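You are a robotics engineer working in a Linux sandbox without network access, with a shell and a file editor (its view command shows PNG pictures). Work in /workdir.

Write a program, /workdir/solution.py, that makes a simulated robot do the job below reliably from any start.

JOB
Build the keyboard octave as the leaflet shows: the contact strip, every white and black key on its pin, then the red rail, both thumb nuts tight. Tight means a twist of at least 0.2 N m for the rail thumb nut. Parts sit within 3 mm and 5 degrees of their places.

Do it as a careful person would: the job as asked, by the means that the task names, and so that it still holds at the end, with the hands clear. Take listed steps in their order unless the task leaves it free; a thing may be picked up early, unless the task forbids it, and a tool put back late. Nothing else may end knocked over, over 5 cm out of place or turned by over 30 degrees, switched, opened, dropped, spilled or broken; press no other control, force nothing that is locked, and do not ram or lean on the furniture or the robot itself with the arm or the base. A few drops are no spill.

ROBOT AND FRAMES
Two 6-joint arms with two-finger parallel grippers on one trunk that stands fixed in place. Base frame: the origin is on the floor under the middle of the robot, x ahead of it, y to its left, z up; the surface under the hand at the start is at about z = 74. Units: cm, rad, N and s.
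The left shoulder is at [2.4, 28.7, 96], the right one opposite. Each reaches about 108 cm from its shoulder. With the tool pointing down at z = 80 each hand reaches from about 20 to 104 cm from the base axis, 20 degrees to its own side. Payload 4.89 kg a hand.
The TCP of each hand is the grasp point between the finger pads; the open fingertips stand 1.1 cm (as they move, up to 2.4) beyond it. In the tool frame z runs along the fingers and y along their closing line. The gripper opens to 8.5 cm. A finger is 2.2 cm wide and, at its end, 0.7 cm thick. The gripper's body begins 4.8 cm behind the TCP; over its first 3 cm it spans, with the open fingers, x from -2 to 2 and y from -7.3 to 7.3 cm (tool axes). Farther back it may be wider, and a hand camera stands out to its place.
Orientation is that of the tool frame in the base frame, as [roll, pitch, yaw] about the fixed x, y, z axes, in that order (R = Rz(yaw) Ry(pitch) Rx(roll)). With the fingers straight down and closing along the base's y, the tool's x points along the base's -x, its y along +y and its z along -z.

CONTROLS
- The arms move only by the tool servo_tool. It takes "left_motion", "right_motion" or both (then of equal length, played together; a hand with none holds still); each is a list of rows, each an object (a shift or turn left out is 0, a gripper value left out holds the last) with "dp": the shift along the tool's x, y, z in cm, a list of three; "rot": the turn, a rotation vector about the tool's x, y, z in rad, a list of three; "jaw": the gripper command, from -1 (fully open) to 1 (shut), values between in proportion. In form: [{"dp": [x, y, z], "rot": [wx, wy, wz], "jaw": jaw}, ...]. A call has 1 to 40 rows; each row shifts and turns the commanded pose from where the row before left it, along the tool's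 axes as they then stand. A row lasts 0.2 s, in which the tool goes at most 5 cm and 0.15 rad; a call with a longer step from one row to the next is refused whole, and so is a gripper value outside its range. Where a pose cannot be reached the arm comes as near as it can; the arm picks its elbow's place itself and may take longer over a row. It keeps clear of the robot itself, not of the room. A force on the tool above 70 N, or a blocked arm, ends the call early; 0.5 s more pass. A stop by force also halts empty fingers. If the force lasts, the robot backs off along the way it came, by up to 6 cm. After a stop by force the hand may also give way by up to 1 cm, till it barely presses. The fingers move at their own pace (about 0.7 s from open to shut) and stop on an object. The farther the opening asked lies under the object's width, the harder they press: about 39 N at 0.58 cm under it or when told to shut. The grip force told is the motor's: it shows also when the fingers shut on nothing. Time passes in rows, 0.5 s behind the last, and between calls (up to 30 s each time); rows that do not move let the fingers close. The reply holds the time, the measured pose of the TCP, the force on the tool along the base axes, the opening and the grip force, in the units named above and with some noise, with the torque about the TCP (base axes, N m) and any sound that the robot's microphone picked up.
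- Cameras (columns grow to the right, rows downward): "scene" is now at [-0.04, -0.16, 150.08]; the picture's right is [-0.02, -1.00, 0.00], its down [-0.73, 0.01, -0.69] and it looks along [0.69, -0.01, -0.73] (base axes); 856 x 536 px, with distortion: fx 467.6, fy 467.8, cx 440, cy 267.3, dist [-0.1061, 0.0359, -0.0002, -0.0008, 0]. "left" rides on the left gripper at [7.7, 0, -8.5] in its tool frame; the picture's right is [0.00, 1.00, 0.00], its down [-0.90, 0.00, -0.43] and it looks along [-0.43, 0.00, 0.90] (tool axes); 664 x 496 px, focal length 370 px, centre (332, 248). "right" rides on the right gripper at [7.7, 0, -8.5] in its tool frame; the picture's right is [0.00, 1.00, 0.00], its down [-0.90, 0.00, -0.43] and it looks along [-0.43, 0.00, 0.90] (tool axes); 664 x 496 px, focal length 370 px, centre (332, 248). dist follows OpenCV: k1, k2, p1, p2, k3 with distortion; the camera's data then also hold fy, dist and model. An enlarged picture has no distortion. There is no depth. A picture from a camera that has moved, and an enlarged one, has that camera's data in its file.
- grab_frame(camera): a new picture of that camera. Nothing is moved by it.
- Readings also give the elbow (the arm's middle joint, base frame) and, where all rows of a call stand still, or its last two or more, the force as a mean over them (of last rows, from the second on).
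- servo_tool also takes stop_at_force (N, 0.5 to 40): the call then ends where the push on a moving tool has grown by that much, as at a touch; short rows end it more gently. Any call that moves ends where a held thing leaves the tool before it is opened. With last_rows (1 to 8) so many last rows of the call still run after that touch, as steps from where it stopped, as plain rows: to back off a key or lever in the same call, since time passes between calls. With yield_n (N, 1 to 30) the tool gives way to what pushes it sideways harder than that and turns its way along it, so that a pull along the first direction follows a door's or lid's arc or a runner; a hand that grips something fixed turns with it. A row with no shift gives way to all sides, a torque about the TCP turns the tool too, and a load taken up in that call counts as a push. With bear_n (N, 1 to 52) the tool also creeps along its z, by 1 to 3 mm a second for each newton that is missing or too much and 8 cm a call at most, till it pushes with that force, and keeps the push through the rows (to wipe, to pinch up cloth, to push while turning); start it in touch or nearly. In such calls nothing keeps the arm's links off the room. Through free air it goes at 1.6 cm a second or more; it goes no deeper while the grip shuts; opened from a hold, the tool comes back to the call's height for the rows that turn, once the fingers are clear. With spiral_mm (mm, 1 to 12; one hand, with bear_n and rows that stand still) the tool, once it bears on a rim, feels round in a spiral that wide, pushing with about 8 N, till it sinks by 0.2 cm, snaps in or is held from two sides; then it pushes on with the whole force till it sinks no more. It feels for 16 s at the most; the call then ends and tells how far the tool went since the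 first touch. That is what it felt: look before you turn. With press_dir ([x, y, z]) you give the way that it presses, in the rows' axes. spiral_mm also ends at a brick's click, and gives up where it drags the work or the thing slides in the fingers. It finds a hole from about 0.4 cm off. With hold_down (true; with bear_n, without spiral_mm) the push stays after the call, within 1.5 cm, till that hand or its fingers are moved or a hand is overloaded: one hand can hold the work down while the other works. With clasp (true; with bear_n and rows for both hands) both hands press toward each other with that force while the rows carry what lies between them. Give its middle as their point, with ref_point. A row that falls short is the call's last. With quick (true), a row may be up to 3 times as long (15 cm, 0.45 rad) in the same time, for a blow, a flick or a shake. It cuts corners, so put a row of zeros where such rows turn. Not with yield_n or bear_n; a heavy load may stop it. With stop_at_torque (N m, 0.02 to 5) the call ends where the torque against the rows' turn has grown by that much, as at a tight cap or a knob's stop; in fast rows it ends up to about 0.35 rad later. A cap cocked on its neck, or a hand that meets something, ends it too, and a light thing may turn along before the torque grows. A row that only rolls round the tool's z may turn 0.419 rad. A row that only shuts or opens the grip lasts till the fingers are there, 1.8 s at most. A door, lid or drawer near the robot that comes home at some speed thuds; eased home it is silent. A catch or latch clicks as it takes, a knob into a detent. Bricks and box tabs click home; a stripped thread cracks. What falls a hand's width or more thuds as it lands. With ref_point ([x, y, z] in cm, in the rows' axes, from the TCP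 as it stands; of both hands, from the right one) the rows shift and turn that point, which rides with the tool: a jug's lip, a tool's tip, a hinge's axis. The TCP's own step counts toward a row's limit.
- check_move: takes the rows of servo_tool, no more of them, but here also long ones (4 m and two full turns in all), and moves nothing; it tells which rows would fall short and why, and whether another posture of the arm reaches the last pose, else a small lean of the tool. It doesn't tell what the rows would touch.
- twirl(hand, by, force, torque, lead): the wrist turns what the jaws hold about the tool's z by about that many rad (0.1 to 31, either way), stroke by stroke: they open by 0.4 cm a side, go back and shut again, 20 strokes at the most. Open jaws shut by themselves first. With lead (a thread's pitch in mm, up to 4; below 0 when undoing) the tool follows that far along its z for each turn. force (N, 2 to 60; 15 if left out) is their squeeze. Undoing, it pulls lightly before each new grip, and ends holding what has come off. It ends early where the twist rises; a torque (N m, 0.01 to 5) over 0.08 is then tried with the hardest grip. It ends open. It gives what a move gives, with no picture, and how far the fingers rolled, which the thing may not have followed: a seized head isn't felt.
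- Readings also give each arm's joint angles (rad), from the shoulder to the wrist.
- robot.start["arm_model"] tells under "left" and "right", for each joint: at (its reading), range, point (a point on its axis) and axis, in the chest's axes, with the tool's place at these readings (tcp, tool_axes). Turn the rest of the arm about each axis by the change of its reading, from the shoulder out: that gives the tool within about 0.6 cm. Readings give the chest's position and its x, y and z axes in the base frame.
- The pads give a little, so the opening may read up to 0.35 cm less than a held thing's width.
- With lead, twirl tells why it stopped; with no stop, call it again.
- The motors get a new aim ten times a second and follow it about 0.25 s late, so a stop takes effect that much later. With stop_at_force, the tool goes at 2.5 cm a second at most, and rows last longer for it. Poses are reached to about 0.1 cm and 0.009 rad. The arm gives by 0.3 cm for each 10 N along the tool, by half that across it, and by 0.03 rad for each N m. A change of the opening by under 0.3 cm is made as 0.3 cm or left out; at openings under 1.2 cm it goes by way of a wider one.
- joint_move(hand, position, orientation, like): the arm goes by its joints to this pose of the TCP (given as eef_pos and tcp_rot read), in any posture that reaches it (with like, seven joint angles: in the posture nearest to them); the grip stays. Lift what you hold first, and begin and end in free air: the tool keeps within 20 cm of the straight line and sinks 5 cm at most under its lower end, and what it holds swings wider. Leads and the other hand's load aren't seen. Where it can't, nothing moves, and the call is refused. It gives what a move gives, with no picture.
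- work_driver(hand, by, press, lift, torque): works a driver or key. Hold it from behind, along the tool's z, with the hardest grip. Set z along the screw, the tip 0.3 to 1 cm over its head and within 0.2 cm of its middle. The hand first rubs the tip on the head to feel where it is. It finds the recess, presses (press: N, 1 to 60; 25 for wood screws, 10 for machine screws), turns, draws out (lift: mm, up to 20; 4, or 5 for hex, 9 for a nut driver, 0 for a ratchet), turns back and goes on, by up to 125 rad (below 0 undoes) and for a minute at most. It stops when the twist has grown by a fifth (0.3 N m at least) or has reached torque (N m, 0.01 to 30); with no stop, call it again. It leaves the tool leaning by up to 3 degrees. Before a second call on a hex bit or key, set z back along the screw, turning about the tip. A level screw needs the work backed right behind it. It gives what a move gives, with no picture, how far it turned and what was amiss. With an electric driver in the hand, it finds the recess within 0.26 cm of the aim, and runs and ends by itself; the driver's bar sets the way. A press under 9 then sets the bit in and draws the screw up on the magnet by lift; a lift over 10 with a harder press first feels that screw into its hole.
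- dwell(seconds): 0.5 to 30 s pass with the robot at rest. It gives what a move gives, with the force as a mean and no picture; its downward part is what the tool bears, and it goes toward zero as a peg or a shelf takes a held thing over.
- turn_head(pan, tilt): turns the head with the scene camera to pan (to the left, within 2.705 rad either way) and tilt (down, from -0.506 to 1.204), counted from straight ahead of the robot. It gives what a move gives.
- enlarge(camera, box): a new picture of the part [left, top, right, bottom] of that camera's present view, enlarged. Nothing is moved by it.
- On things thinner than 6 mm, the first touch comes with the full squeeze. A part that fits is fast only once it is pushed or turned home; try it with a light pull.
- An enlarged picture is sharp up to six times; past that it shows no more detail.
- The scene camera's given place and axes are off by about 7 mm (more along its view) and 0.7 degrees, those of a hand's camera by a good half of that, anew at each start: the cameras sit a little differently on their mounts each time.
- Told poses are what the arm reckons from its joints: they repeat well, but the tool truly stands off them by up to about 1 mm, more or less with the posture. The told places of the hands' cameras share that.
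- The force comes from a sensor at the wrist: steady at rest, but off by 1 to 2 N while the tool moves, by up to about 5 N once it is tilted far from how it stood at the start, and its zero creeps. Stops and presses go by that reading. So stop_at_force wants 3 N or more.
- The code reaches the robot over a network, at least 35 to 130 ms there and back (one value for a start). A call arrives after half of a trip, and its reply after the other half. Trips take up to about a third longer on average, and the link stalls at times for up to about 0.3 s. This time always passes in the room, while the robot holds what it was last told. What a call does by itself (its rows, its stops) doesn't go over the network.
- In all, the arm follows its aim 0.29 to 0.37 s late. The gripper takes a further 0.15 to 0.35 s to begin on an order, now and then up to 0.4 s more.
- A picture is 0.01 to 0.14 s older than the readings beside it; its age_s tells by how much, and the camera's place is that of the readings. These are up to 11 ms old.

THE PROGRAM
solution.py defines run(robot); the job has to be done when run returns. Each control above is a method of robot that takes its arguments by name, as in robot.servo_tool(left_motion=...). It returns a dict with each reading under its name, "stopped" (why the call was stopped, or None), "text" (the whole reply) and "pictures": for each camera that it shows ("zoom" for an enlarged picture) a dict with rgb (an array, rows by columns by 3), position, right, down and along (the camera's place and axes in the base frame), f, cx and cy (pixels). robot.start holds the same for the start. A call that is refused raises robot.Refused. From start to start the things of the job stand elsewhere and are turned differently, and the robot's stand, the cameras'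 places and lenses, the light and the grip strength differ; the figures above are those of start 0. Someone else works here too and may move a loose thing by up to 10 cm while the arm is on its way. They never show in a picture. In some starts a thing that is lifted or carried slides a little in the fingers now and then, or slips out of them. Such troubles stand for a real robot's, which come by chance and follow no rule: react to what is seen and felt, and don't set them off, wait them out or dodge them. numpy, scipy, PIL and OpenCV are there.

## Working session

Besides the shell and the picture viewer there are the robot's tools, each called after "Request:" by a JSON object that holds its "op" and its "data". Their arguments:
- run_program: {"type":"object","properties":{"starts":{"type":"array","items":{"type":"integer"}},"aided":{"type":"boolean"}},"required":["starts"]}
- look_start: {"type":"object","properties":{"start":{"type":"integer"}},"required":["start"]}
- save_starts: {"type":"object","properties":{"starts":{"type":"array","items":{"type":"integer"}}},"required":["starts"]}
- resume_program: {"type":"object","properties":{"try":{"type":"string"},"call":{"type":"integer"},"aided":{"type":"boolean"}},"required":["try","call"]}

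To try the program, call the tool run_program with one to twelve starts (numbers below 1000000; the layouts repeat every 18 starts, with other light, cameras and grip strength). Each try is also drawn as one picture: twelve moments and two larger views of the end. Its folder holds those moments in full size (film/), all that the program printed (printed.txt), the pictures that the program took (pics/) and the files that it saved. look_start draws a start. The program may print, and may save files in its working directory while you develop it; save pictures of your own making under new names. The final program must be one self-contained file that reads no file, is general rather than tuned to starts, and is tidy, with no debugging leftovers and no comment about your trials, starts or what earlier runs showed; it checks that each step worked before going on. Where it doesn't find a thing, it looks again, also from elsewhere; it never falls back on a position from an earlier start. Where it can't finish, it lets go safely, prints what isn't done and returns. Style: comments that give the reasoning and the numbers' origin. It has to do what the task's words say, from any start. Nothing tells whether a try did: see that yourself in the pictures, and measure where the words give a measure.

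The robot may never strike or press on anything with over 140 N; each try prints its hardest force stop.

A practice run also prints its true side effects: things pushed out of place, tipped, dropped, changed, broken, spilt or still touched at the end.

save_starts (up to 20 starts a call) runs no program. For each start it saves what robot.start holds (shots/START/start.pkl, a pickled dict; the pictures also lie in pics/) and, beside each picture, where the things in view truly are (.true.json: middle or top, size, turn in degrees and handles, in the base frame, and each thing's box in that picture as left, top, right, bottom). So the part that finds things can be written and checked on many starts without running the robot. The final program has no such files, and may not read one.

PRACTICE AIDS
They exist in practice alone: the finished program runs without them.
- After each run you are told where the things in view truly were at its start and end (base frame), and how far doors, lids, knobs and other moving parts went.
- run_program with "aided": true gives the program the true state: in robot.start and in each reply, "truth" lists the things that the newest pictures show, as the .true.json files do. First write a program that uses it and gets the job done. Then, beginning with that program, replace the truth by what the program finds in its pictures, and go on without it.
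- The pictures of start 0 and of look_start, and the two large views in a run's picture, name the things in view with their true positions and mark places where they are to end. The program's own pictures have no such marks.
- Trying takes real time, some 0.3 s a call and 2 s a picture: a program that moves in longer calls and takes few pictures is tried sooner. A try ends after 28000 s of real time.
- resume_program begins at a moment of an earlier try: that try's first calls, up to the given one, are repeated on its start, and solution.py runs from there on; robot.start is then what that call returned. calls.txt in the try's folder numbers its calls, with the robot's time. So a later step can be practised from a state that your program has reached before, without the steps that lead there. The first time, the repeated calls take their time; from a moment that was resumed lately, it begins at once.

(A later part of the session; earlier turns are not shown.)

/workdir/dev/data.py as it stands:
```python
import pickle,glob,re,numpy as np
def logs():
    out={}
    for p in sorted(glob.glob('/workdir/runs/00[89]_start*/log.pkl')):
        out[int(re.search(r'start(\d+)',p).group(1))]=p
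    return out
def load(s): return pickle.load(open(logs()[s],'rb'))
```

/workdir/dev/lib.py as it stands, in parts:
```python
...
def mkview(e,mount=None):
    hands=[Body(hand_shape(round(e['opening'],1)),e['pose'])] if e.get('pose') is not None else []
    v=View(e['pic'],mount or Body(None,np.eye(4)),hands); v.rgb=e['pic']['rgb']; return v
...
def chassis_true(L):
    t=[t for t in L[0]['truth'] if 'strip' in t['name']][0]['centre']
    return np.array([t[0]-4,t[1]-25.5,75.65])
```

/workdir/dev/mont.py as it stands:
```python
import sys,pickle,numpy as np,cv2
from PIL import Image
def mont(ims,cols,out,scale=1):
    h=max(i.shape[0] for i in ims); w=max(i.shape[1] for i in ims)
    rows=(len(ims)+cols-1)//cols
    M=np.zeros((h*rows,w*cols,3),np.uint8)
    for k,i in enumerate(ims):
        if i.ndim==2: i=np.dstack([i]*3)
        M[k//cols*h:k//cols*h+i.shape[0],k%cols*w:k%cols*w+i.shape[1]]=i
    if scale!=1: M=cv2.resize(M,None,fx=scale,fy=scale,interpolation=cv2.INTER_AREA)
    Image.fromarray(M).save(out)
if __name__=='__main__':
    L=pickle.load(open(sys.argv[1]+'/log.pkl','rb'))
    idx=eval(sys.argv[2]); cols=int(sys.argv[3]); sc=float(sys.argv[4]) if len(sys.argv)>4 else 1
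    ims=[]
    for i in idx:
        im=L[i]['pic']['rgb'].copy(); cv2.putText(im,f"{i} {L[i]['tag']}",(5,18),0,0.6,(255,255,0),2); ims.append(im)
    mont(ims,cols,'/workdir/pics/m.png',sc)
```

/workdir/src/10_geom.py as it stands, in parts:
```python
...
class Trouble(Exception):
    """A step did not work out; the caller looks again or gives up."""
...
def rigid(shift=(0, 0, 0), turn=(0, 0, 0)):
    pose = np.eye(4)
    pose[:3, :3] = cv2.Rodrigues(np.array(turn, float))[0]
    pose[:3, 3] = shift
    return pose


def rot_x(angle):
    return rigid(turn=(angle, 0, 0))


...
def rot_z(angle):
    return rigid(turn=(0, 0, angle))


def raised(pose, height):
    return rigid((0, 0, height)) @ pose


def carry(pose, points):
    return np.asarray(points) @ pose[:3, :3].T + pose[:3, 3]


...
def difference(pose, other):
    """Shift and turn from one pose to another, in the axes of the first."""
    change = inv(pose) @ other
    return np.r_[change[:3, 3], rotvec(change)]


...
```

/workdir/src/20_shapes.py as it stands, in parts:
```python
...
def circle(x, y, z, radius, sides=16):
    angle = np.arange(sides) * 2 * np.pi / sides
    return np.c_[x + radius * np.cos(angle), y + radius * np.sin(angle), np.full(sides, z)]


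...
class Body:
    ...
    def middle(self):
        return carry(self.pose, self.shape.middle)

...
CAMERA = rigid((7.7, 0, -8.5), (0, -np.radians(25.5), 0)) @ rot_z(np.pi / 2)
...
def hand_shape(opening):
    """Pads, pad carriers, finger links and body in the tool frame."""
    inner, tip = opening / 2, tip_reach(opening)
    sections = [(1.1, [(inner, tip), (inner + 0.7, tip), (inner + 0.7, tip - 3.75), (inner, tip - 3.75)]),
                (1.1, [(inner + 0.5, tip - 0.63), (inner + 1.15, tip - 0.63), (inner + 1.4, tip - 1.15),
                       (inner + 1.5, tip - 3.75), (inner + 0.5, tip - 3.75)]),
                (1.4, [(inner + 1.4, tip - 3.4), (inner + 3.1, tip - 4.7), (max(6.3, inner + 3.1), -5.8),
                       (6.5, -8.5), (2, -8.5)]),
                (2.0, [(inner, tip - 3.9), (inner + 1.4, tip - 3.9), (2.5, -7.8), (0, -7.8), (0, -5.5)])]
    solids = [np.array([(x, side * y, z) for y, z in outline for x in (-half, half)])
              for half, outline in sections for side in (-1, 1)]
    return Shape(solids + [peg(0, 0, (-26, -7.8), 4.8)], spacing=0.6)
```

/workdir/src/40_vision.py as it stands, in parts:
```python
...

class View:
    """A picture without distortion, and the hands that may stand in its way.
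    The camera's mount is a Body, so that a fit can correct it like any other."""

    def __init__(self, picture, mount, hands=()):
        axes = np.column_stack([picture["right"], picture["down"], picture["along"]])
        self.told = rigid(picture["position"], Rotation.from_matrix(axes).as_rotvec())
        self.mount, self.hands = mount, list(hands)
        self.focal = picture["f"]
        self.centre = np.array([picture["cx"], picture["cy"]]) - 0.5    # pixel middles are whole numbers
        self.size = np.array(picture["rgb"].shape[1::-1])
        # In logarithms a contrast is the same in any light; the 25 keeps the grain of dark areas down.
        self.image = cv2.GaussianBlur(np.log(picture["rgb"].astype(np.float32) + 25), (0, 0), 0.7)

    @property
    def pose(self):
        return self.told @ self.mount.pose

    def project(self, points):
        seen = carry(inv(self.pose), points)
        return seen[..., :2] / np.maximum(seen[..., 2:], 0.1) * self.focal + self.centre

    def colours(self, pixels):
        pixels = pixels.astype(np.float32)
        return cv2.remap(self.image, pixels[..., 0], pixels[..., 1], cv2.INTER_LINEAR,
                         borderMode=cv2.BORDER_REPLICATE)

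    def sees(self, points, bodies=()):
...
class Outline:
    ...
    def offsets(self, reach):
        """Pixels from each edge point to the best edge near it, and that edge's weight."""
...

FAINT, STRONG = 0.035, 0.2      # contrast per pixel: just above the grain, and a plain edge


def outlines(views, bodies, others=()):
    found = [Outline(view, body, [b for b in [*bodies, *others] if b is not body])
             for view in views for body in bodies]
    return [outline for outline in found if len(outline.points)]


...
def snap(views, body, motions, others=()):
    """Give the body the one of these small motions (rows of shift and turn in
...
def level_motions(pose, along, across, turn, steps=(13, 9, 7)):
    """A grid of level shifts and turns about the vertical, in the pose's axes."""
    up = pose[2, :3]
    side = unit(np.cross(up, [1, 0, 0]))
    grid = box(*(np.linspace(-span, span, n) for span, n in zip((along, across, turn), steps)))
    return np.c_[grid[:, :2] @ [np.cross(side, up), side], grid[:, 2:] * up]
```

View /workdir/pics/m.png

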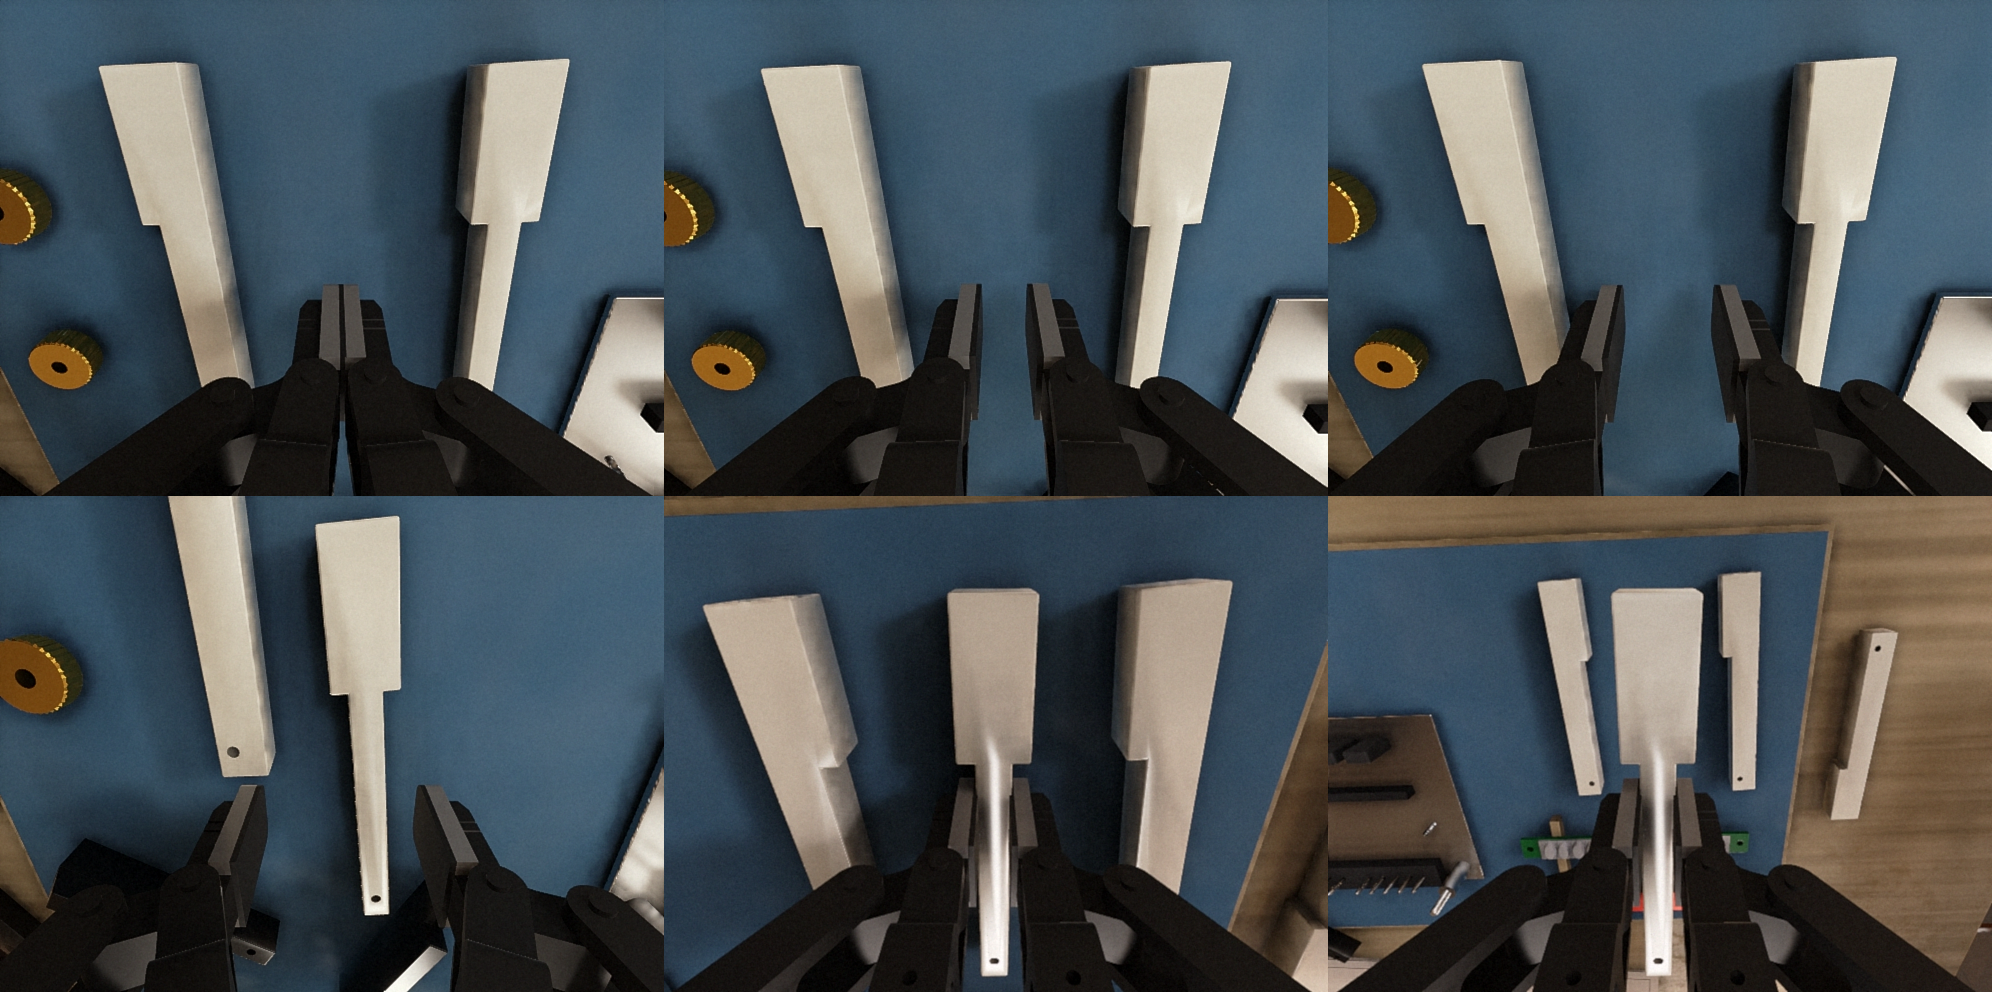

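```bash
cd /workdir && python3 - <<'EOF'
s=open('src/20_shapes.py').read()
s=s.replace("(2.5, -7.8), (0, -7.8), (0, -5.5)])]","(2.2, -8.5), (0.6, -8.5)])]")
open('src/20_shapes.py','w').write(s)
EOF
cat > dev/t_hand.py <<'EOF'
exec(open('/workdir/dev/lib.py').read())
L=pickle.load(open('/workdir/runs/005_start2/log.pkl','rb'))
ims=[]
for i,o in ((11,1.5),(13,5),(15,1.1),(2,8.5)):
    e=L[i]; v=View(e['pic'],Body(None,np.eye(4))); im=(255*(e['pic']['rgb']/255.)**.5).astype(np.uint8)
    T=v.told@inv(CAMERA)
    for c in hand_shape(o).solids[:-1]:
        q=carry(inv(CAMERA),c); 
        P=np.vstack([np.linspace(a,b,20) for a,b in itertools.combinations(q,2)]); P=P[P[:,2]>1]
        uv=v.project(carry(v.told,P)); cv2.polylines(im,[cv2.convexHull(uv.astype(np.int32))],True,(255,255,0),1)
    ims.append(im[230:])
mont(ims,2,'/workdir/pics/m.png')
EOF
python3 dev/t_hand.py
```

```text
(no output)
```

View /workdir/pics/m.png

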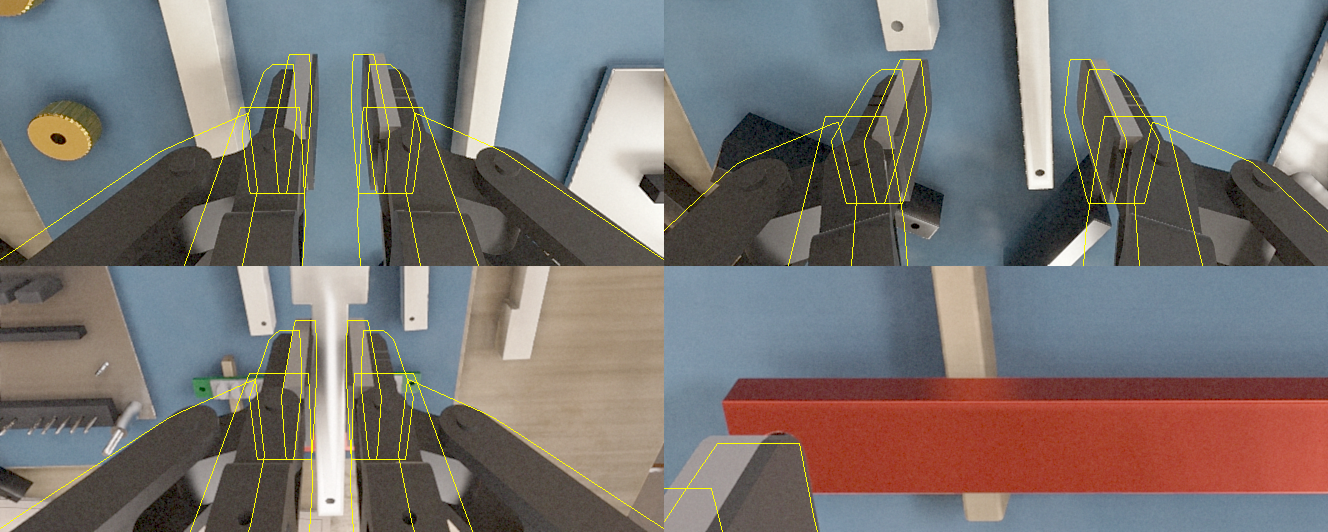

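```bash
cd /workdir && cat > src/45_find.py <<'EOF'

@dataclass(eq=False)
class Family:
    """Parts of one colour and size. hue turns log colours into a number that is
    high on them; probes are (x, y) on a part with (x, y) beside it; step is the
    difference in hue between the two that counts as sure."""
    name: str
    shapes: tuple
    hue: callable
    step: float
    probes: list
    turns: tuple = (np.eye(4),)


def bar_probes(stations, beside, end):
    return ([(x, 0, x, side * beside) for x in stations for side in (-1, 1)]
            + [(side * (end - 0.8), 0, side * (end + 1.8), 0) for side in (-1, 1, -1, 1)])


# A key may point either way and lie on any of its four long faces.
KEY_TURNS = tuple(rot_z(yaw) @ rot_x(roll * np.pi / 2) for yaw in (0, np.pi) for roll in range(4))
# The mat is poor in red and the wood in blue, so only white is high in its weakest colour.
WHITES = Family("white key", (RIGHT_NOTCHED, TWICE_NOTCHED, LEFT_NOTCHED), lambda c: c.min(-1), 0.15,
                bar_probes(range(-6, 7, 2), 2.6, 7.5), KEY_TURNS)
BLACKS = Family("black key", (BLACK_KEY,), lambda c: -c.max(-1), 0.5,
                bar_probes(range(-4, 5, 2), 2.6, 5.05), KEY_TURNS)
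STRIPS = Family("contact strip", (STRIP,), lambda c: c[..., 1] - np.maximum(c[..., 0], c[..., 2]), 0.15,
                [(side * 8.8, y, side * x, 4 * y) for side in (-1, 1) for x, y in ((8.8, 0.6), (8.8, -0.6), (11, 0.5), (6, -0.1))])
RAILS = Family("rail", (RAIL,), lambda c: c[..., 0] - c[..., 1], 0.3, bar_probes(range(-8, 9, 4), 2.3, 11))
NUTS = Family("thumb nut", (NUT,), lambda c: c[..., 1] - c[..., 2], 0.25,
              [(0.7 * x, 0.7 * y, 2.4 * x, 2.4 * y) for x, y, _ in circle(0, 0, 0, 1, 8)])
# The chassis shows by its two dark bars and its row of guides on the bright plate.
BARS = Family("chassis", (CHASSIS,), lambda c: -c.max(-1), 0.5,
              [(x, y, beside, y) for x, beside in ((6, 3), (-2.2, 0.5), (-5.6, 0.5)) for y in (-7, -2.35, 2.35, 7)]
              + [(-2.2, 7.5 * side, -2.2, 9.8 * side) for side in (-1, 1, -1, 1)])

CELL = 0.25     # of the maps that pictures are turned into


def map_points(area, height, cell=CELL):
    """Points of a level grid over area = (x from, x to, y from, y to)."""
    x, y = np.meshgrid(np.arange(*area[:2], cell), np.arange(*area[2:], cell))
    return np.dstack([x, y, np.full(x.shape, height)])


def proposals(view, family, area, height, others=(), least=0.6):
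    """Level poses at which the family's probes answer well, the best first."""
    points, coarse = map_points(area, height), map_points(area, height, 4 * CELL)
    size = points.shape[1::-1]
    seen = view.sees(coarse.reshape(-1, 3), others).reshape(coarse.shape[:2])
    seen = cv2.resize(seen.astype(np.float32), size) > 0.5
    hue = cv2.GaussianBlur(family.hue(view.colours(view.project(points))), (0, 0), 1.0) / family.step
    margin = int(14 / CELL)
    hue = np.pad(np.where(seen, hue, np.nan), margin, constant_values=np.nan)
    probes = np.reshape(family.probes, (-1, 2, 2))
    best, best_yaw = np.zeros(seen.shape, np.float32), np.zeros(seen.shape)
    for yaw in [0] if family is NUTS else np.radians(np.arange(0, 360 if family is BARS else 180, 4)):
        cells = np.rint(probes @ rot_z(yaw)[:2, :2].T / CELL).astype(int) + margin
        answer = 0
        for pair in cells:
            on, beside = (hue[j:j + size[1], i:i + size[0]] for i, j in pair)
            answer = answer + np.nan_to_num(np.clip(on - beside, -1, 1), nan=0.3)     # hidden: no verdict
        answer = cv2.blur(answer / len(cells), (3, 3)) * seen
        best_yaw[answer > best] = yaw
        best = np.maximum(best, answer)
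    found = []
    while best.max() > least and len(found) < 14:
        # A sure answer is a plateau; take its middle.
        _, patches = cv2.connectedComponents((best > best.max() - 0.02).astype(np.uint8))
        patch = patches == patches.flat[best.argmax()]
        cell = np.argwhere(patch)[norm(points[patch] - points[patch].mean(0), axis=1).argmin()]
        found.append(rigid(points[tuple(cell)], (0, 0, best_yaw[tuple(cell)])))
        local = abs(carry(inv(found[-1]), points))
        best[patch | ((local[..., 0] < family.shapes[0].radius + 1) & (local[..., 1] < 1.8))] = 0
    return found


def evidence(views, body, others=()):
    """How well the pictures bear a body out: a sum over its edges for comparing
    guesses, and the share of its rim that lies on an edge."""
    total, backed, rim = 0.0, 0.0, 0.0
    for line in outlines(views, [body], others):
        offset, weight = line.offsets(1.5)
        clear = np.minimum(line.contrast[:, 2:-2].max(1) / STRONG, 1) * (weight > 0) * np.exp(-(offset / 1.5) ** 2)
        # Rims and holes have to show; a crease between two faces may be too faint.
        total += line.length @ np.where(line.is_rim | line.is_mark, clear - 0.3, 0.5 * clear - 0.05)
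        backed += (line.length * line.is_rim) @ (clear > 0.25)
        rim += line.length @ line.is_rim
    return total, backed / max(rim, 30)


def find_mat(view, area, height):
    """The largest blue patch as a rectangle: its pose (x across its short side) and size."""
    points = map_points(area, height)
    colour = view.colours(view.project(points))
    blue = (colour[..., 2] - colour[..., 0] > 0.15) & (colour[..., 2] > colour[..., 1])
    blue = cv2.morphologyEx(blue.astype(np.uint8), cv2.MORPH_OPEN, np.ones((3, 3)))
    patches = cv2.findContours(blue, cv2.RETR_EXTERNAL, cv2.CHAIN_APPROX_NONE)[0]
    if not patches:
        raise Trouble("the mat is not in view")
    corners = cv2.boxPoints(cv2.minAreaRect(max(patches, key=cv2.contourArea))) * CELL + area[::2]
    short, long = sorted(np.diff(corners[:3], axis=0), key=norm)
    return rigid((*corners.mean(0), height), (0, 0, np.arctan(short[1] / short[0]))), (norm(short), norm(long))

EOF
cat > dev/t_find.py <<'EOF'
exec(open('/workdir/dev/lib.py').read())
ims=[]
for s in logs():
    L=load(s); C=chassis_true(L); m=Body(None,np.eye(4)); t=time.time()
    v=mkview(L[1],m); T=[mkview(e,m) for e in L[2:5]]
    mat,size=find_mat(v,(45,120,-65,65),75.05)
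    area=(mat[0,3]-16,mat[0,3]+16,mat[1,3]-25,mat[1,3]+25)
    p=proposals(T[1],BARS,area,76.6)
    ch=Body(CHASSIS,raised(p[0],75.65-76.6)); p0=ch.pose
    snap([T[1]],ch,level_motions(ch.pose,1.5,1.5,.07,(13,13,9)))
    fit([T[1]],{ch:[1,1,.1,.002,.002,.05]})
    print(s,difference(rigid(C),mat)[[0,1,5]],np.round(size,1),len(p),difference(rigid(C),p0)[[0,1,5]],difference(rigid(C),ch.pose)[[0,1,5]],np.round(evidence([T[1]],ch),2),round(time.time()-t,1))
    ch.pose=rigid(C); 
    # head mount from the true chassis
    m.pose=inv(v.told)@rigid(C)@inv(rigid(C)@rigid(*np.split(difference(rigid(C),p0)*0,2)))@v.told
    ch2=Body(CHASSIS,p0@rigid((0,0,0))); snap([T[1]],ch2,level_motions(ch2.pose,1.5,1.5,.07,(13,13,9))); fit([T[1]],{ch2:[1,1,.1,.002,.002,.05]})
    area=(mat[0,3]-30,mat[0,3]+28,mat[1,3]-54,mat[1,3]+54)
    im=v.rgb.copy(); t=time.time()
    for fam,col,z in ((WHITES,(255,0,0),76),(BLACKS,(0,255,0),76),(STRIPS,(255,0,255),76.4),(RAILS,(0,255,255),76.6),(NUTS,(0,0,255),75.9)):
        P=proposals(v,fam,area,z)
        for k,q in enumerate(P):
            r=fam.shapes[0].radius; e=v.project(carry(q,[(-r,0,0),(r,0,0)])).astype(int); cv2.line(im,tuple(e[0]),tuple(e[1]),col,1); cv2.putText(im,str(k),tuple(e[0]),0,.4,col,1)
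    im=im[60:400,100:760].copy(); cv2.putText(im,str(s),(5,20),0,.7,(255,255,0),2); ims.append(im)
print(time.time()-t)
mont(ims[:12],3,'/workdir/pics/m.png')
EOF
python3 dev/t_find.py
```

```text
19 [-3.204 -0.094  0.008] [32.6 75.9] 14 [-1.454 -0.094  0.   ] [-0.431  0.139 -0.   ] [1473.84    0.96] 0.3
23 [-1.298  1.977 -0.021] [33.1 77.7] 14 [0.452 1.477 0.   ] [ 0.565  1.565 -0.01 ] [1385.28    0.93] 0.2
32 [-2.223  0.     0.006] [33.8 77.2] 13 [-0.723  0.     0.   ] [-0.592  0.092  0.001] [1359.75    0.93] 0.2
36 [-0.164 -0.309  0.011] [33.4 77.2] 14 [ 1.586 -0.059  0.   ] [ 1.547 -0.159  0.006] [1418.24    0.94] 0.3
40 [-0.616  1.086 -0.006] [36.9 77.5] 14 [-0.616  0.836  0.   ] [-0.67   0.914 -0.005] [1476.51    0.95] 0.3
44 [-1.964  0.672  0.008] [32.7 75.9] 14 [-0.214  0.672  0.   ] [0.672 0.693 0.003] [1366.88    0.95] 0.4
47 [-0.5   -0.625  0.   ] [34.  77.2] 14 [ 1.    -0.625  0.   ] [ 0.911 -0.606 -0.001] [1291.18    0.87] 0.4
51 [-3.586 -0.872  0.02 ] [32.5 75.4] 11 [-1.836 -0.622  0.   ] [-0.93  -0.447  0.018] [1211.36    0.89] 0.4
56 [-1.875 -1.375  0.   ] [33.7 77.2] 14 [-0.375 -1.125  0.   ] [-0.498 -1.079  0.001] [1348.11    0.94] 0.4
60 [-3.298 -2.125  0.005] [32.3 76.4] 14 [-1.548 -1.875  0.   ] [-0.891 -1.99  -0.006] [1303.52    0.95] 0.4
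66 [-4.214  0.919 -0.011] [32.6 76.7] 14 [-2.464  0.669  0.   ] [-1.97   0.751 -0.004] [1329.36    0.92] 0.2
75 [-0.75 -2.5   0.  ] [33.5 77. ] 14 [ 0.75 -2.25  0.  ] [ 0.886 -2.268 -0.005] [1330.08    0.93] 0.2
79 [-1.053 -0.027  0.009] [33.5 78.2] 14 [0.697 0.473 0.   ] [0.851 0.593 0.002] [1533.42    0.97] 0.2
0.9754664897918701
```

View /workdir/pics/m.png

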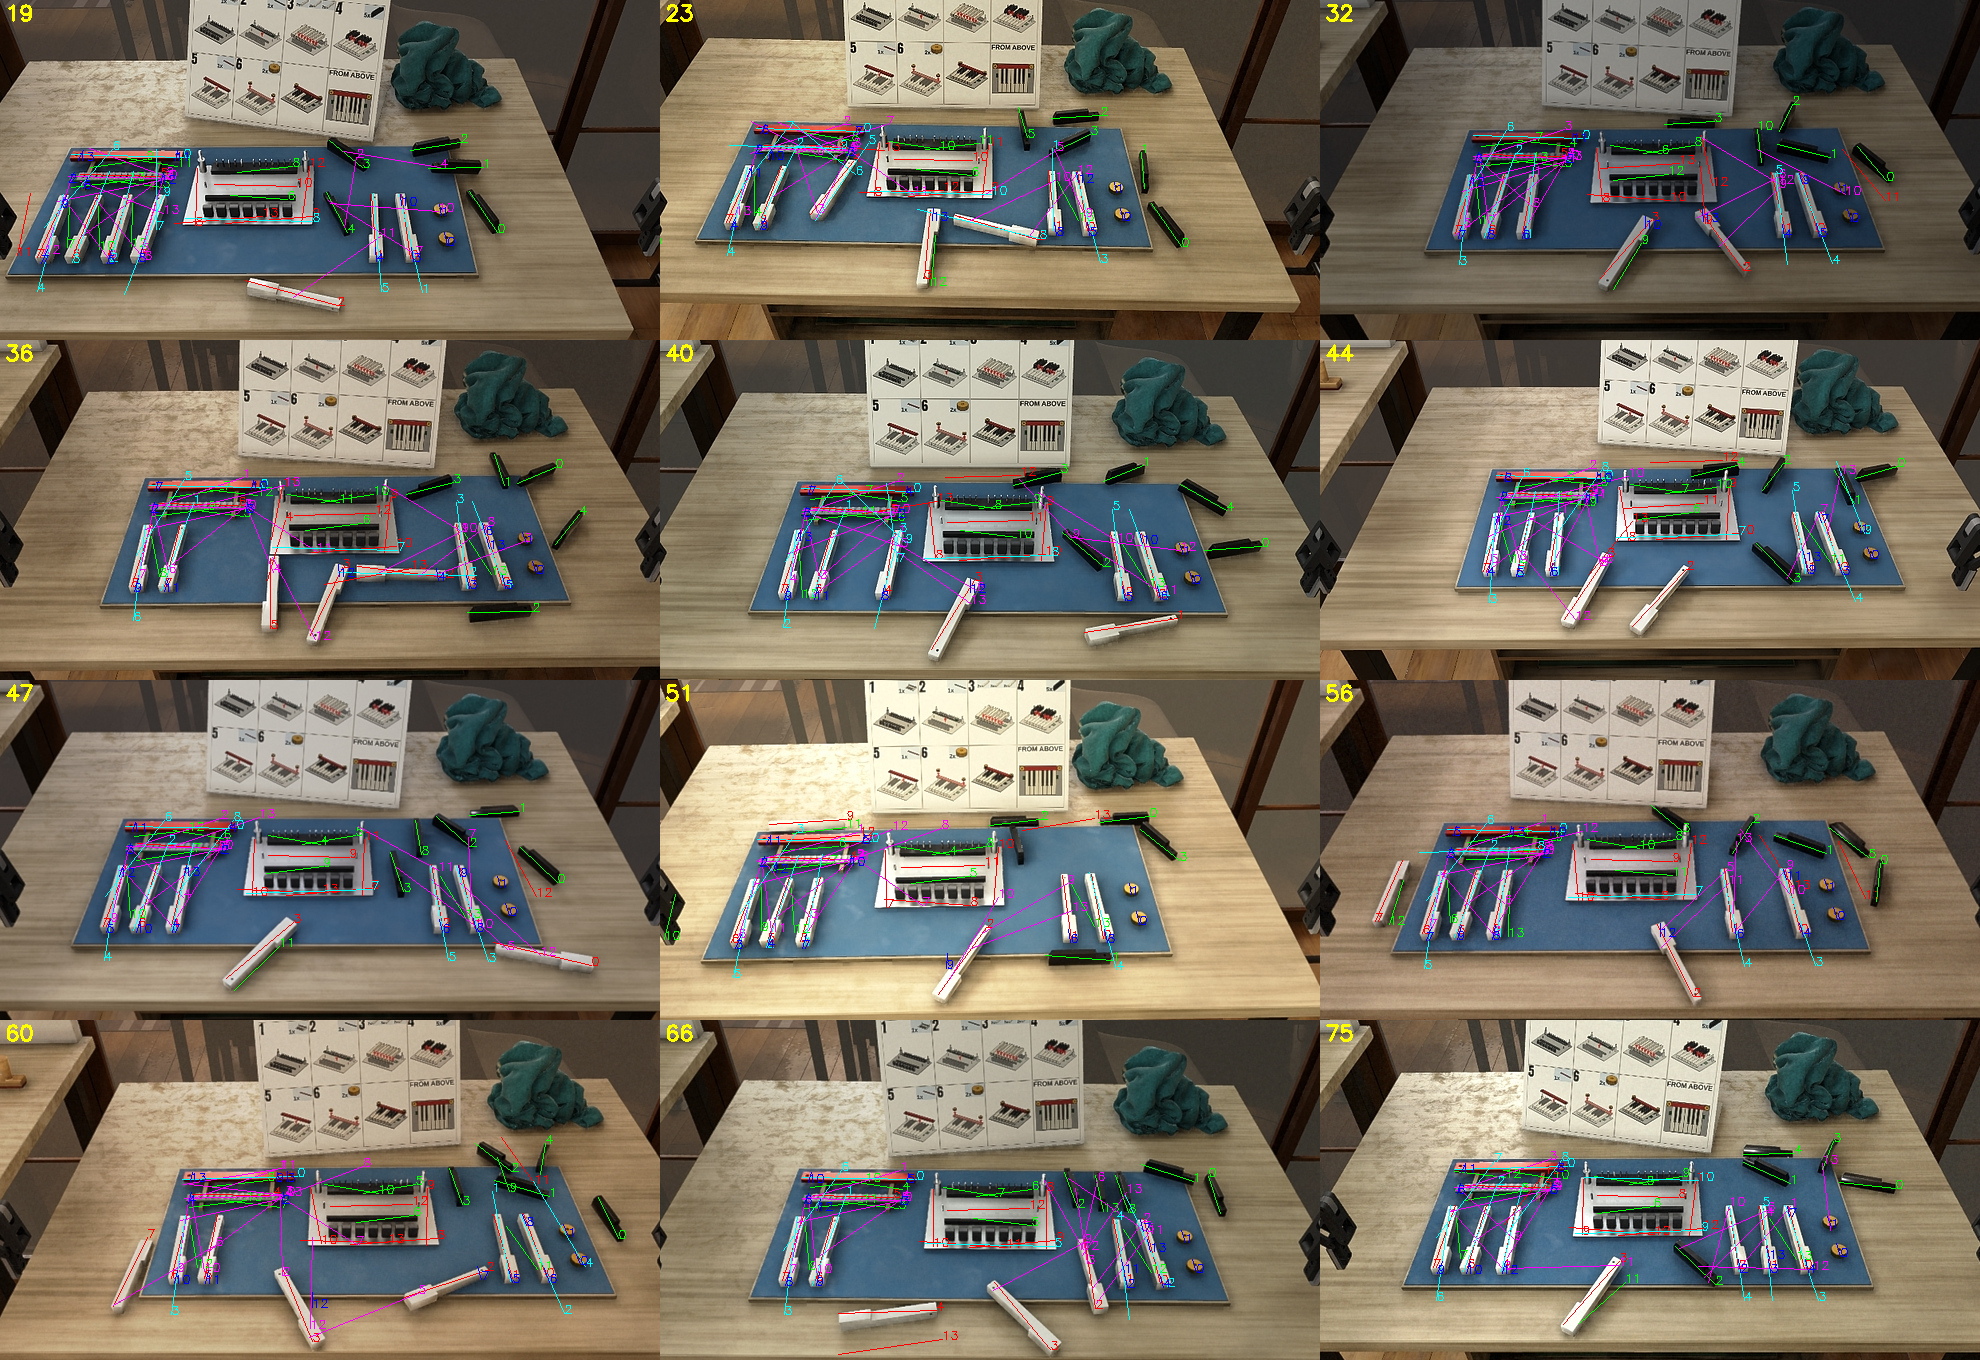

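```bash
cd /workdir && cat > dev/t_col.py <<'EOF'
exec(open('/workdir/dev/lib.py').read())
cal=pickle.load(open('/workdir/dev/cal.pkl','rb'))
S={}
for s in logs():
    L=load(s); C=chassis_true(L); truth=L[0]['truth']; hm=Body(None,np.eye(4))
    v=mkview(L[3],hm); p=proposals(v,BARS,(C[0]-16,C[0]+16,C[1]-20,C[1]+20),76.6)
    ch=Body(CHASSIS,raised(p[0],-.95)); snap([v],ch,level_motions(ch.pose,1.5,1.5,.07,(13,13,9))); fit([v],{ch:[1,1,.1,.002,.002,.05]})
    hm.pose=inv(v.told)@rigid(C)@inv(ch.pose)@v.told
    for e in L[2:]:
        v=mkview(e,hm if e['hand']=='scene' else Body(None,cal[s,e['hand']][0]))
        c=v.image[::4,::4].reshape(-1,3); blue=(c[:,2]-c[:,0]>.15)&(c[:,2]>c[:,1]); ref=np.median(c[blue],0)
        k='s' if e['hand']=='scene' else 'h'
        S.setdefault(('mat',k),[]).append(ref)
        def add(name,P):
            P=np.array(P,float); ok=v.sees(P)
            if ok.any(): S.setdefault((name,k),[]).extend(v.colours(v.project(P[ok])[None])[0]-ref)
        for t in truth:
            n=t['name']; c=np.array(t['centre']); y=np.radians(t['yaw']); d=np.array([np.cos(y),np.sin(y),0]); o=np.array([-d[1],d[0],0])
            if 'strip' in n: add('green',[c+[.6,k*8.8,-.15] for k in(-1,1)])
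            elif 'hinge' in n: add('red',[c+[0,k,.45] for k in(-6,0,6)])
            elif 'nut' in n: add('nut',[c+[.7,0,.6],c+[-.7,0,.6]])
            elif 'white' in n: add('white',[c+o*k+[0,0,.5] for k in(-5,0,5)] if t['size'][1]>10 else [c])
            elif 'black' in n: add('black',[c+o*k for k in(-2,0,2)] if t['size'][1]>9 else [c])
        add('wood',[C+[x,y,-1.6] for x,y in((-24,-30),(-24,20),(-10,50),(10,48),(20,25),(20,40),(-12,-50))])
for k in sorted(S):
    a=np.array(S[k]); f=np.c_[a.min(1),a.max(1),a[:,0]-a[:,1],a[:,1]-a[:,2],a[:,0]-a[:,2],a[:,0],a[:,2]]
    print(k,len(a),' | '.join(n+' %.2f %.2f %.2f'%tuple(np.percentile(f[:,i],[3,50,97])) for i,n in enumerate(['min','max','R-G','G-B','R-B','R','B'])))
EOF
python3 dev/t_col.py
```

```text
('black', 'h') 1563 min -1.50 -1.21 -0.40 | max -1.10 -0.71 0.17 | R-G 0.17 0.31 0.40 | G-B 0.08 0.20 0.34 | R-B 0.25 0.51 0.73 | R -1.10 -0.71 0.17 | B -1.50 -1.21 -0.40
('black', 's') 356 min -1.58 -1.20 -0.55 | max -1.12 -0.70 -0.04 | R-G 0.18 0.30 0.39 | G-B 0.09 0.19 0.33 | R-B 0.27 0.49 0.70 | R -1.12 -0.70 -0.04 | B -1.58 -1.20 -0.55
('green', 'h') 162 min -0.84 -0.64 0.17 | max -0.24 0.05 0.60 | R-G -0.59 -0.40 0.14 | G-B 0.25 0.65 0.78 | R-B 0.14 0.26 0.45 | R -0.61 -0.38 0.60 | B -0.84 -0.64 0.17
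('green', 's') 49 min -0.51 -0.23 0.13 | max 0.05 0.21 0.58 | R-G -0.30 -0.10 0.12 | G-B 0.30 0.44 0.59 | R-B 0.27 0.34 0.47 | R -0.22 0.10 0.58 | B -0.51 -0.23 0.13
('mat', 'h') 249 min 4.21 4.41 4.67 | max 4.71 4.90 5.12 | R-G -0.37 -0.30 -0.23 | G-B -0.26 -0.19 -0.10 | R-B -0.62 -0.48 -0.35 | R 4.21 4.41 4.67 | B 4.71 4.90 5.12
('mat', 's') 39 min 4.05 4.41 4.77 | max 4.60 4.90 5.14 | R-G -0.34 -0.30 -0.22 | G-B -0.23 -0.19 -0.12 | R-B -0.54 -0.48 -0.35 | R 4.05 4.41 4.77 | B 4.60 4.90 5.14
('nut', 'h') 225 min -1.26 -0.89 -0.06 | max -0.06 0.60 1.09 | R-G 0.07 0.58 0.66 | G-B 0.04 0.92 1.00 | R-B 0.11 1.48 1.62 | R -0.07 0.60 1.09 | B -1.26 -0.89 -0.06
('nut', 's') 95 min -0.81 -0.53 -0.26 | max 0.74 0.91 1.07 | R-G 0.42 0.55 0.60 | G-B 0.83 0.91 0.97 | R-B 1.27 1.46 1.56 | R 0.74 0.91 1.07 | B -0.81 -0.53 -0.26
('red', 'h') 244 min -1.28 -1.05 0.20 | max 0.46 0.66 1.16 | R-G 0.46 1.35 1.45 | G-B 0.24 0.37 0.43 | R-B 0.69 1.72 1.86 | R 0.46 0.66 1.16 | B -1.28 -1.05 0.20
('red', 's') 77 min -1.10 -0.22 0.25 | max 0.71 1.06 1.22 | R-G 0.49 1.02 1.42 | G-B 0.26 0.32 0.40 | R-B 0.74 1.35 1.80 | R 0.71 1.06 1.22 | B -1.10 -0.22 0.25
('white', 'h') 1133 min 0.07 0.49 0.62 | max 0.59 1.04 1.15 | R-G 0.25 0.31 0.34 | G-B 0.17 0.24 0.27 | R-B 0.43 0.54 0.60 | R 0.59 1.04 1.15 | B 0.10 0.49 0.62
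('white', 's') 516 min 0.38 0.53 0.66 | max 0.86 1.07 1.19 | R-G 0.25 0.30 0.34 | G-B 0.15 0.23 0.27 | R-B 0.40 0.54 0.61 | R 0.86 1.07 1.19 | B 0.38 0.53 0.66
('wood', 'h') 213 min -0.16 0.04 0.36 | max 0.64 0.80 1.00 | R-G 0.29 0.40 0.42 | G-B 0.25 0.37 0.41 | R-B 0.55 0.77 0.83 | R 0.64 0.80 1.00 | B -0.16 0.04 0.36
('wood', 's') 140 min -0.25 0.10 0.25 | max 0.54 0.83 0.99 | R-G 0.32 0.39 0.42 | G-B 0.31 0.36 0.41 | R-B 0.64 0.75 0.83 | R 0.54 0.83 0.99 | B -0.25 0.10 0.25
```

```bash
cd /workdir && python3 - <<'EOF'
s=open('src/40_vision.py').read()
s=s.replace('''        self.image = cv2.GaussianBlur(np.log(picture["rgb"].astype(np.float32) + 25), (0, 0), 0.7)
''','''        self.image = cv2.GaussianBlur(np.log(picture["rgb"].astype(np.float32) + 25), (0, 0), 0.7)
        # Colours are counted from the blue mat's, which takes out exposure and colour cast.
        sample = self.image[::4, ::4].reshape(-1, 3)
        mat = sample[(sample[:, 2] - sample[:, 0] > 0.25) & (sample[:, 2] > sample[:, 1] + 0.05)]
        self.image -= np.median(mat, 0) if len(mat) > 200 else np.float32(USUAL_MAT)
''')
s=s.replace('''class View:''','''USUAL_MAT = (4.4, 4.7, 4.9)     # the mat's log colour at the cameras' usual exposure
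FAINT, STRONG = 0.035, 0.2      # contrast per pixel: just above the grain, and a plain edge


class View:''')
s=s.replace('''FAINT, STRONG = 0.035, 0.2      # contrast per pixel: just above the grain, and a plain edge


def outlines''','def outlines')
open('src/40_vision.py','w').write(s)
s=open('src/45_find.py').read()
a=s.index('@dataclass'); b=s.index('CELL = ')
s=s[:a]+'''@dataclass(eq=False)
class Family:
    """Parts of one colour and size. hue turns red, green and blue into a number
    that ramp spans from the surroundings' value to the parts' own; each probe is
    an (x, y) on a part followed by one beside it."""
    name: str
    shapes: tuple
    hue: callable
    ramp: tuple
    probes: list
    turns: tuple = (np.eye(4),)

    def likeness(self, colours):
        return np.clip((self.hue(*np.moveaxis(colours, -1, 0)) - self.ramp[0]) / np.diff(self.ramp)[0], 0, 1)


def bar_probes(stations, beside, end):
    return ([(x, 0, x, side * beside) for x in stations for side in (-1, 1)]
            + [(side * (end - 0.8), 0, side * (end + 1.8), 0) for side in (-1, 1, -1, 1)])


# A key may point either way and lie on any of its four long faces.
KEY_TURNS = tuple(rot_z(yaw) @ rot_x(roll * np.pi / 2) for yaw in (0, np.pi) for roll in range(4))
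# Counted from the mat, log colours are about: white (1.05, 0.75, 0.5), wood (0.8, 0.4, 0.05),
# black (-0.7, -1, -1.2), green (-0.4, 0, -0.6), red (0.7, -0.7, -1) and brass (0.6, 0, -0.9).
WHITES = Family("white key", (RIGHT_NOTCHED, TWICE_NOTCHED, LEFT_NOTCHED),
                lambda r, g, b: np.minimum(b - 1.5 * np.maximum(r - b - 0.55, 0), r - 0.3), (0.05, 0.3),
                bar_probes(range(-6, 7, 2), 2.6, 7.5), KEY_TURNS)
BLACKS = Family("black key", (BLACK_KEY,), lambda r, g, b: -np.maximum(r - 0.2, b + 0.3), (0.1, 0.5),
                bar_probes(range(-4, 5, 2), 2.6, 5.05), KEY_TURNS)
STRIPS = Family("contact strip", (STRIP,), lambda r, g, b: g - 0.6 * r - 0.4 * b, (0.05, 0.2),
                [(side * 8.8, y, side * x, 4 * y) for side in (-1, 1) for x in (8.8, 11) for y in (-0.5, 0.5)])
RAILS = Family("rail", (RAIL,), lambda r, g, b: r - g, (0.45, 0.7), bar_probes(range(-8, 9, 4), 2.3, 11))
NUTS = Family("thumb nut", (NUT,), lambda r, g, b: np.minimum(g - b, r - g + 0.3), (0.45, 0.7),
              [(0.7 * x, 0.7 * y, 2.4 * x, 2.4 * y) for x, y, _ in circle(0, 0, 0, 1, 8)])
# The chassis shows by its two dark bars and its row of guides on the bright plate.
BARS = Family("chassis", (CHASSIS,), lambda r, g, b: -r, (-0.6, 0.1),
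              [(x, y, beside, y) for x, beside in ((6, 3), (-2.2, 0.5), (-5.6, 0.5)) for y in (-7, -2.35, 2.35, 7)]
              + [(-2.2, 7.5 * side, -2.2, 9.8 * side) for side in (-1, 1, -1, 1)])

'''+s[b:]
s=s.replace("cv2.GaussianBlur(family.hue(view.colours(view.project(points))), (0, 0), 1.0) / family.step","cv2.GaussianBlur(family.likeness(view.colours(view.project(points))), (0, 0), 0.8)")
s=s.replace("np.nan_to_num(np.clip(on - beside, -1, 1), nan=0.3)     # hidden: no verdict","on - beside")
s=s.replace("hue = np.pad(np.where(seen, hue, np.nan), margin, constant_values=np.nan)","hue = np.pad(np.where(seen, hue, 0.3), margin, constant_values=0.3)    # hidden: no verdict")
s=s.replace("least=0.6","least=0.45")
s=s.replace("""    colour = view.colours(view.project(points))
    blue = (colour[..., 2] - colour[..., 0] > 0.15) & (colour[..., 2] > colour[..., 1])
""","""    blue = (abs(np.diff(view.colours(view.project(points)))) < 0.13).all(-1)
""")
open('src/45_find.py','w').write(s)
EOF
sed -i 's/P=proposals(v,fam,area,z)/P=proposals(v,fam,area,z,[ch2])/' dev/t_find.py; python3 dev/t_find.py | cut -c1-120
```

```text
19 [-3.149 -0.069  0.007] [32.5 75.9] 14 [-1.149 -0.069  0.   ] [-0.432  0.139 -0.   ] [1474.48    0.96] 0.3
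23 [-1.299  1.975 -0.021] [33.1 77.6] 14 [0.451 1.475 0.   ] [ 0.568  1.565 -0.01 ] [1377.88    0.93] 0.3
32 [-2.5   -0.     0.007] [32.9 76.7] 14 [-0.75 -0.    0.  ] [-0.593  0.093  0.001] [1360.23    0.93] 0.3
36 [ -0.125 -14.75    0.   ] [33.2 48. ] 14 [ 1.375 -0.25   0.   ] [ 1.545 -0.161  0.006] [1416.14    0.94] 0.3
40 [-2.375  1.125  0.   ] [33.2 77.2] 14 [-0.625  0.875  0.   ] [-0.668  0.915 -0.005] [1475.03    0.95] 0.3
44 [-2.036  0.737  0.006] [32.4 75.7] 14 [-0.286  0.737  0.   ] [0.67  0.694 0.003] [1365.3     0.95] 0.3
47 [-0.75  -0.625  0.   ] [33.  76.8] 14 [ 1.    -0.625  0.   ] [ 0.911 -0.606 -0.001] [1291.16    0.87] 0.3
51 [-3.607 -0.845  0.021] [32.4 75.4] 14 [-1.857 -0.595  0.   ] [-0.932 -0.446  0.018] [1201.41    0.88] 0.3
56 [-2.038 -1.375  0.007] [33.2 77.5] 14 [-0.288 -1.125  0.   ] [-0.495 -1.079  0.001] [1347.33    0.94] 0.3
60 [-3.304 -2.125  0.006] [32.3 76.4] 14 [-1.554 -1.875  0.   ] [-0.89  -1.99  -0.006] [1301.68    0.95] 0.3
66 [-4.288  0.863 -0.011] [32.3 76.6] 14 [-2.288  0.613  0.   ] [-1.969  0.751 -0.004] [1330.3     0.92] 0.3
75 [-1.   11.25  0.  ] [33.  49.5] 14 [ 0.75 -2.25  0.  ] [ 0.886 -2.268 -0.005] [1330.07    0.93] 0.3
79 [-1.116  0.393  0.01 ] [33.1 77.1] 14 [0.634 0.393 0.   ] [0.854 0.595 0.002] [1532.78    0.97] 0.3
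0.9471430778503418
```

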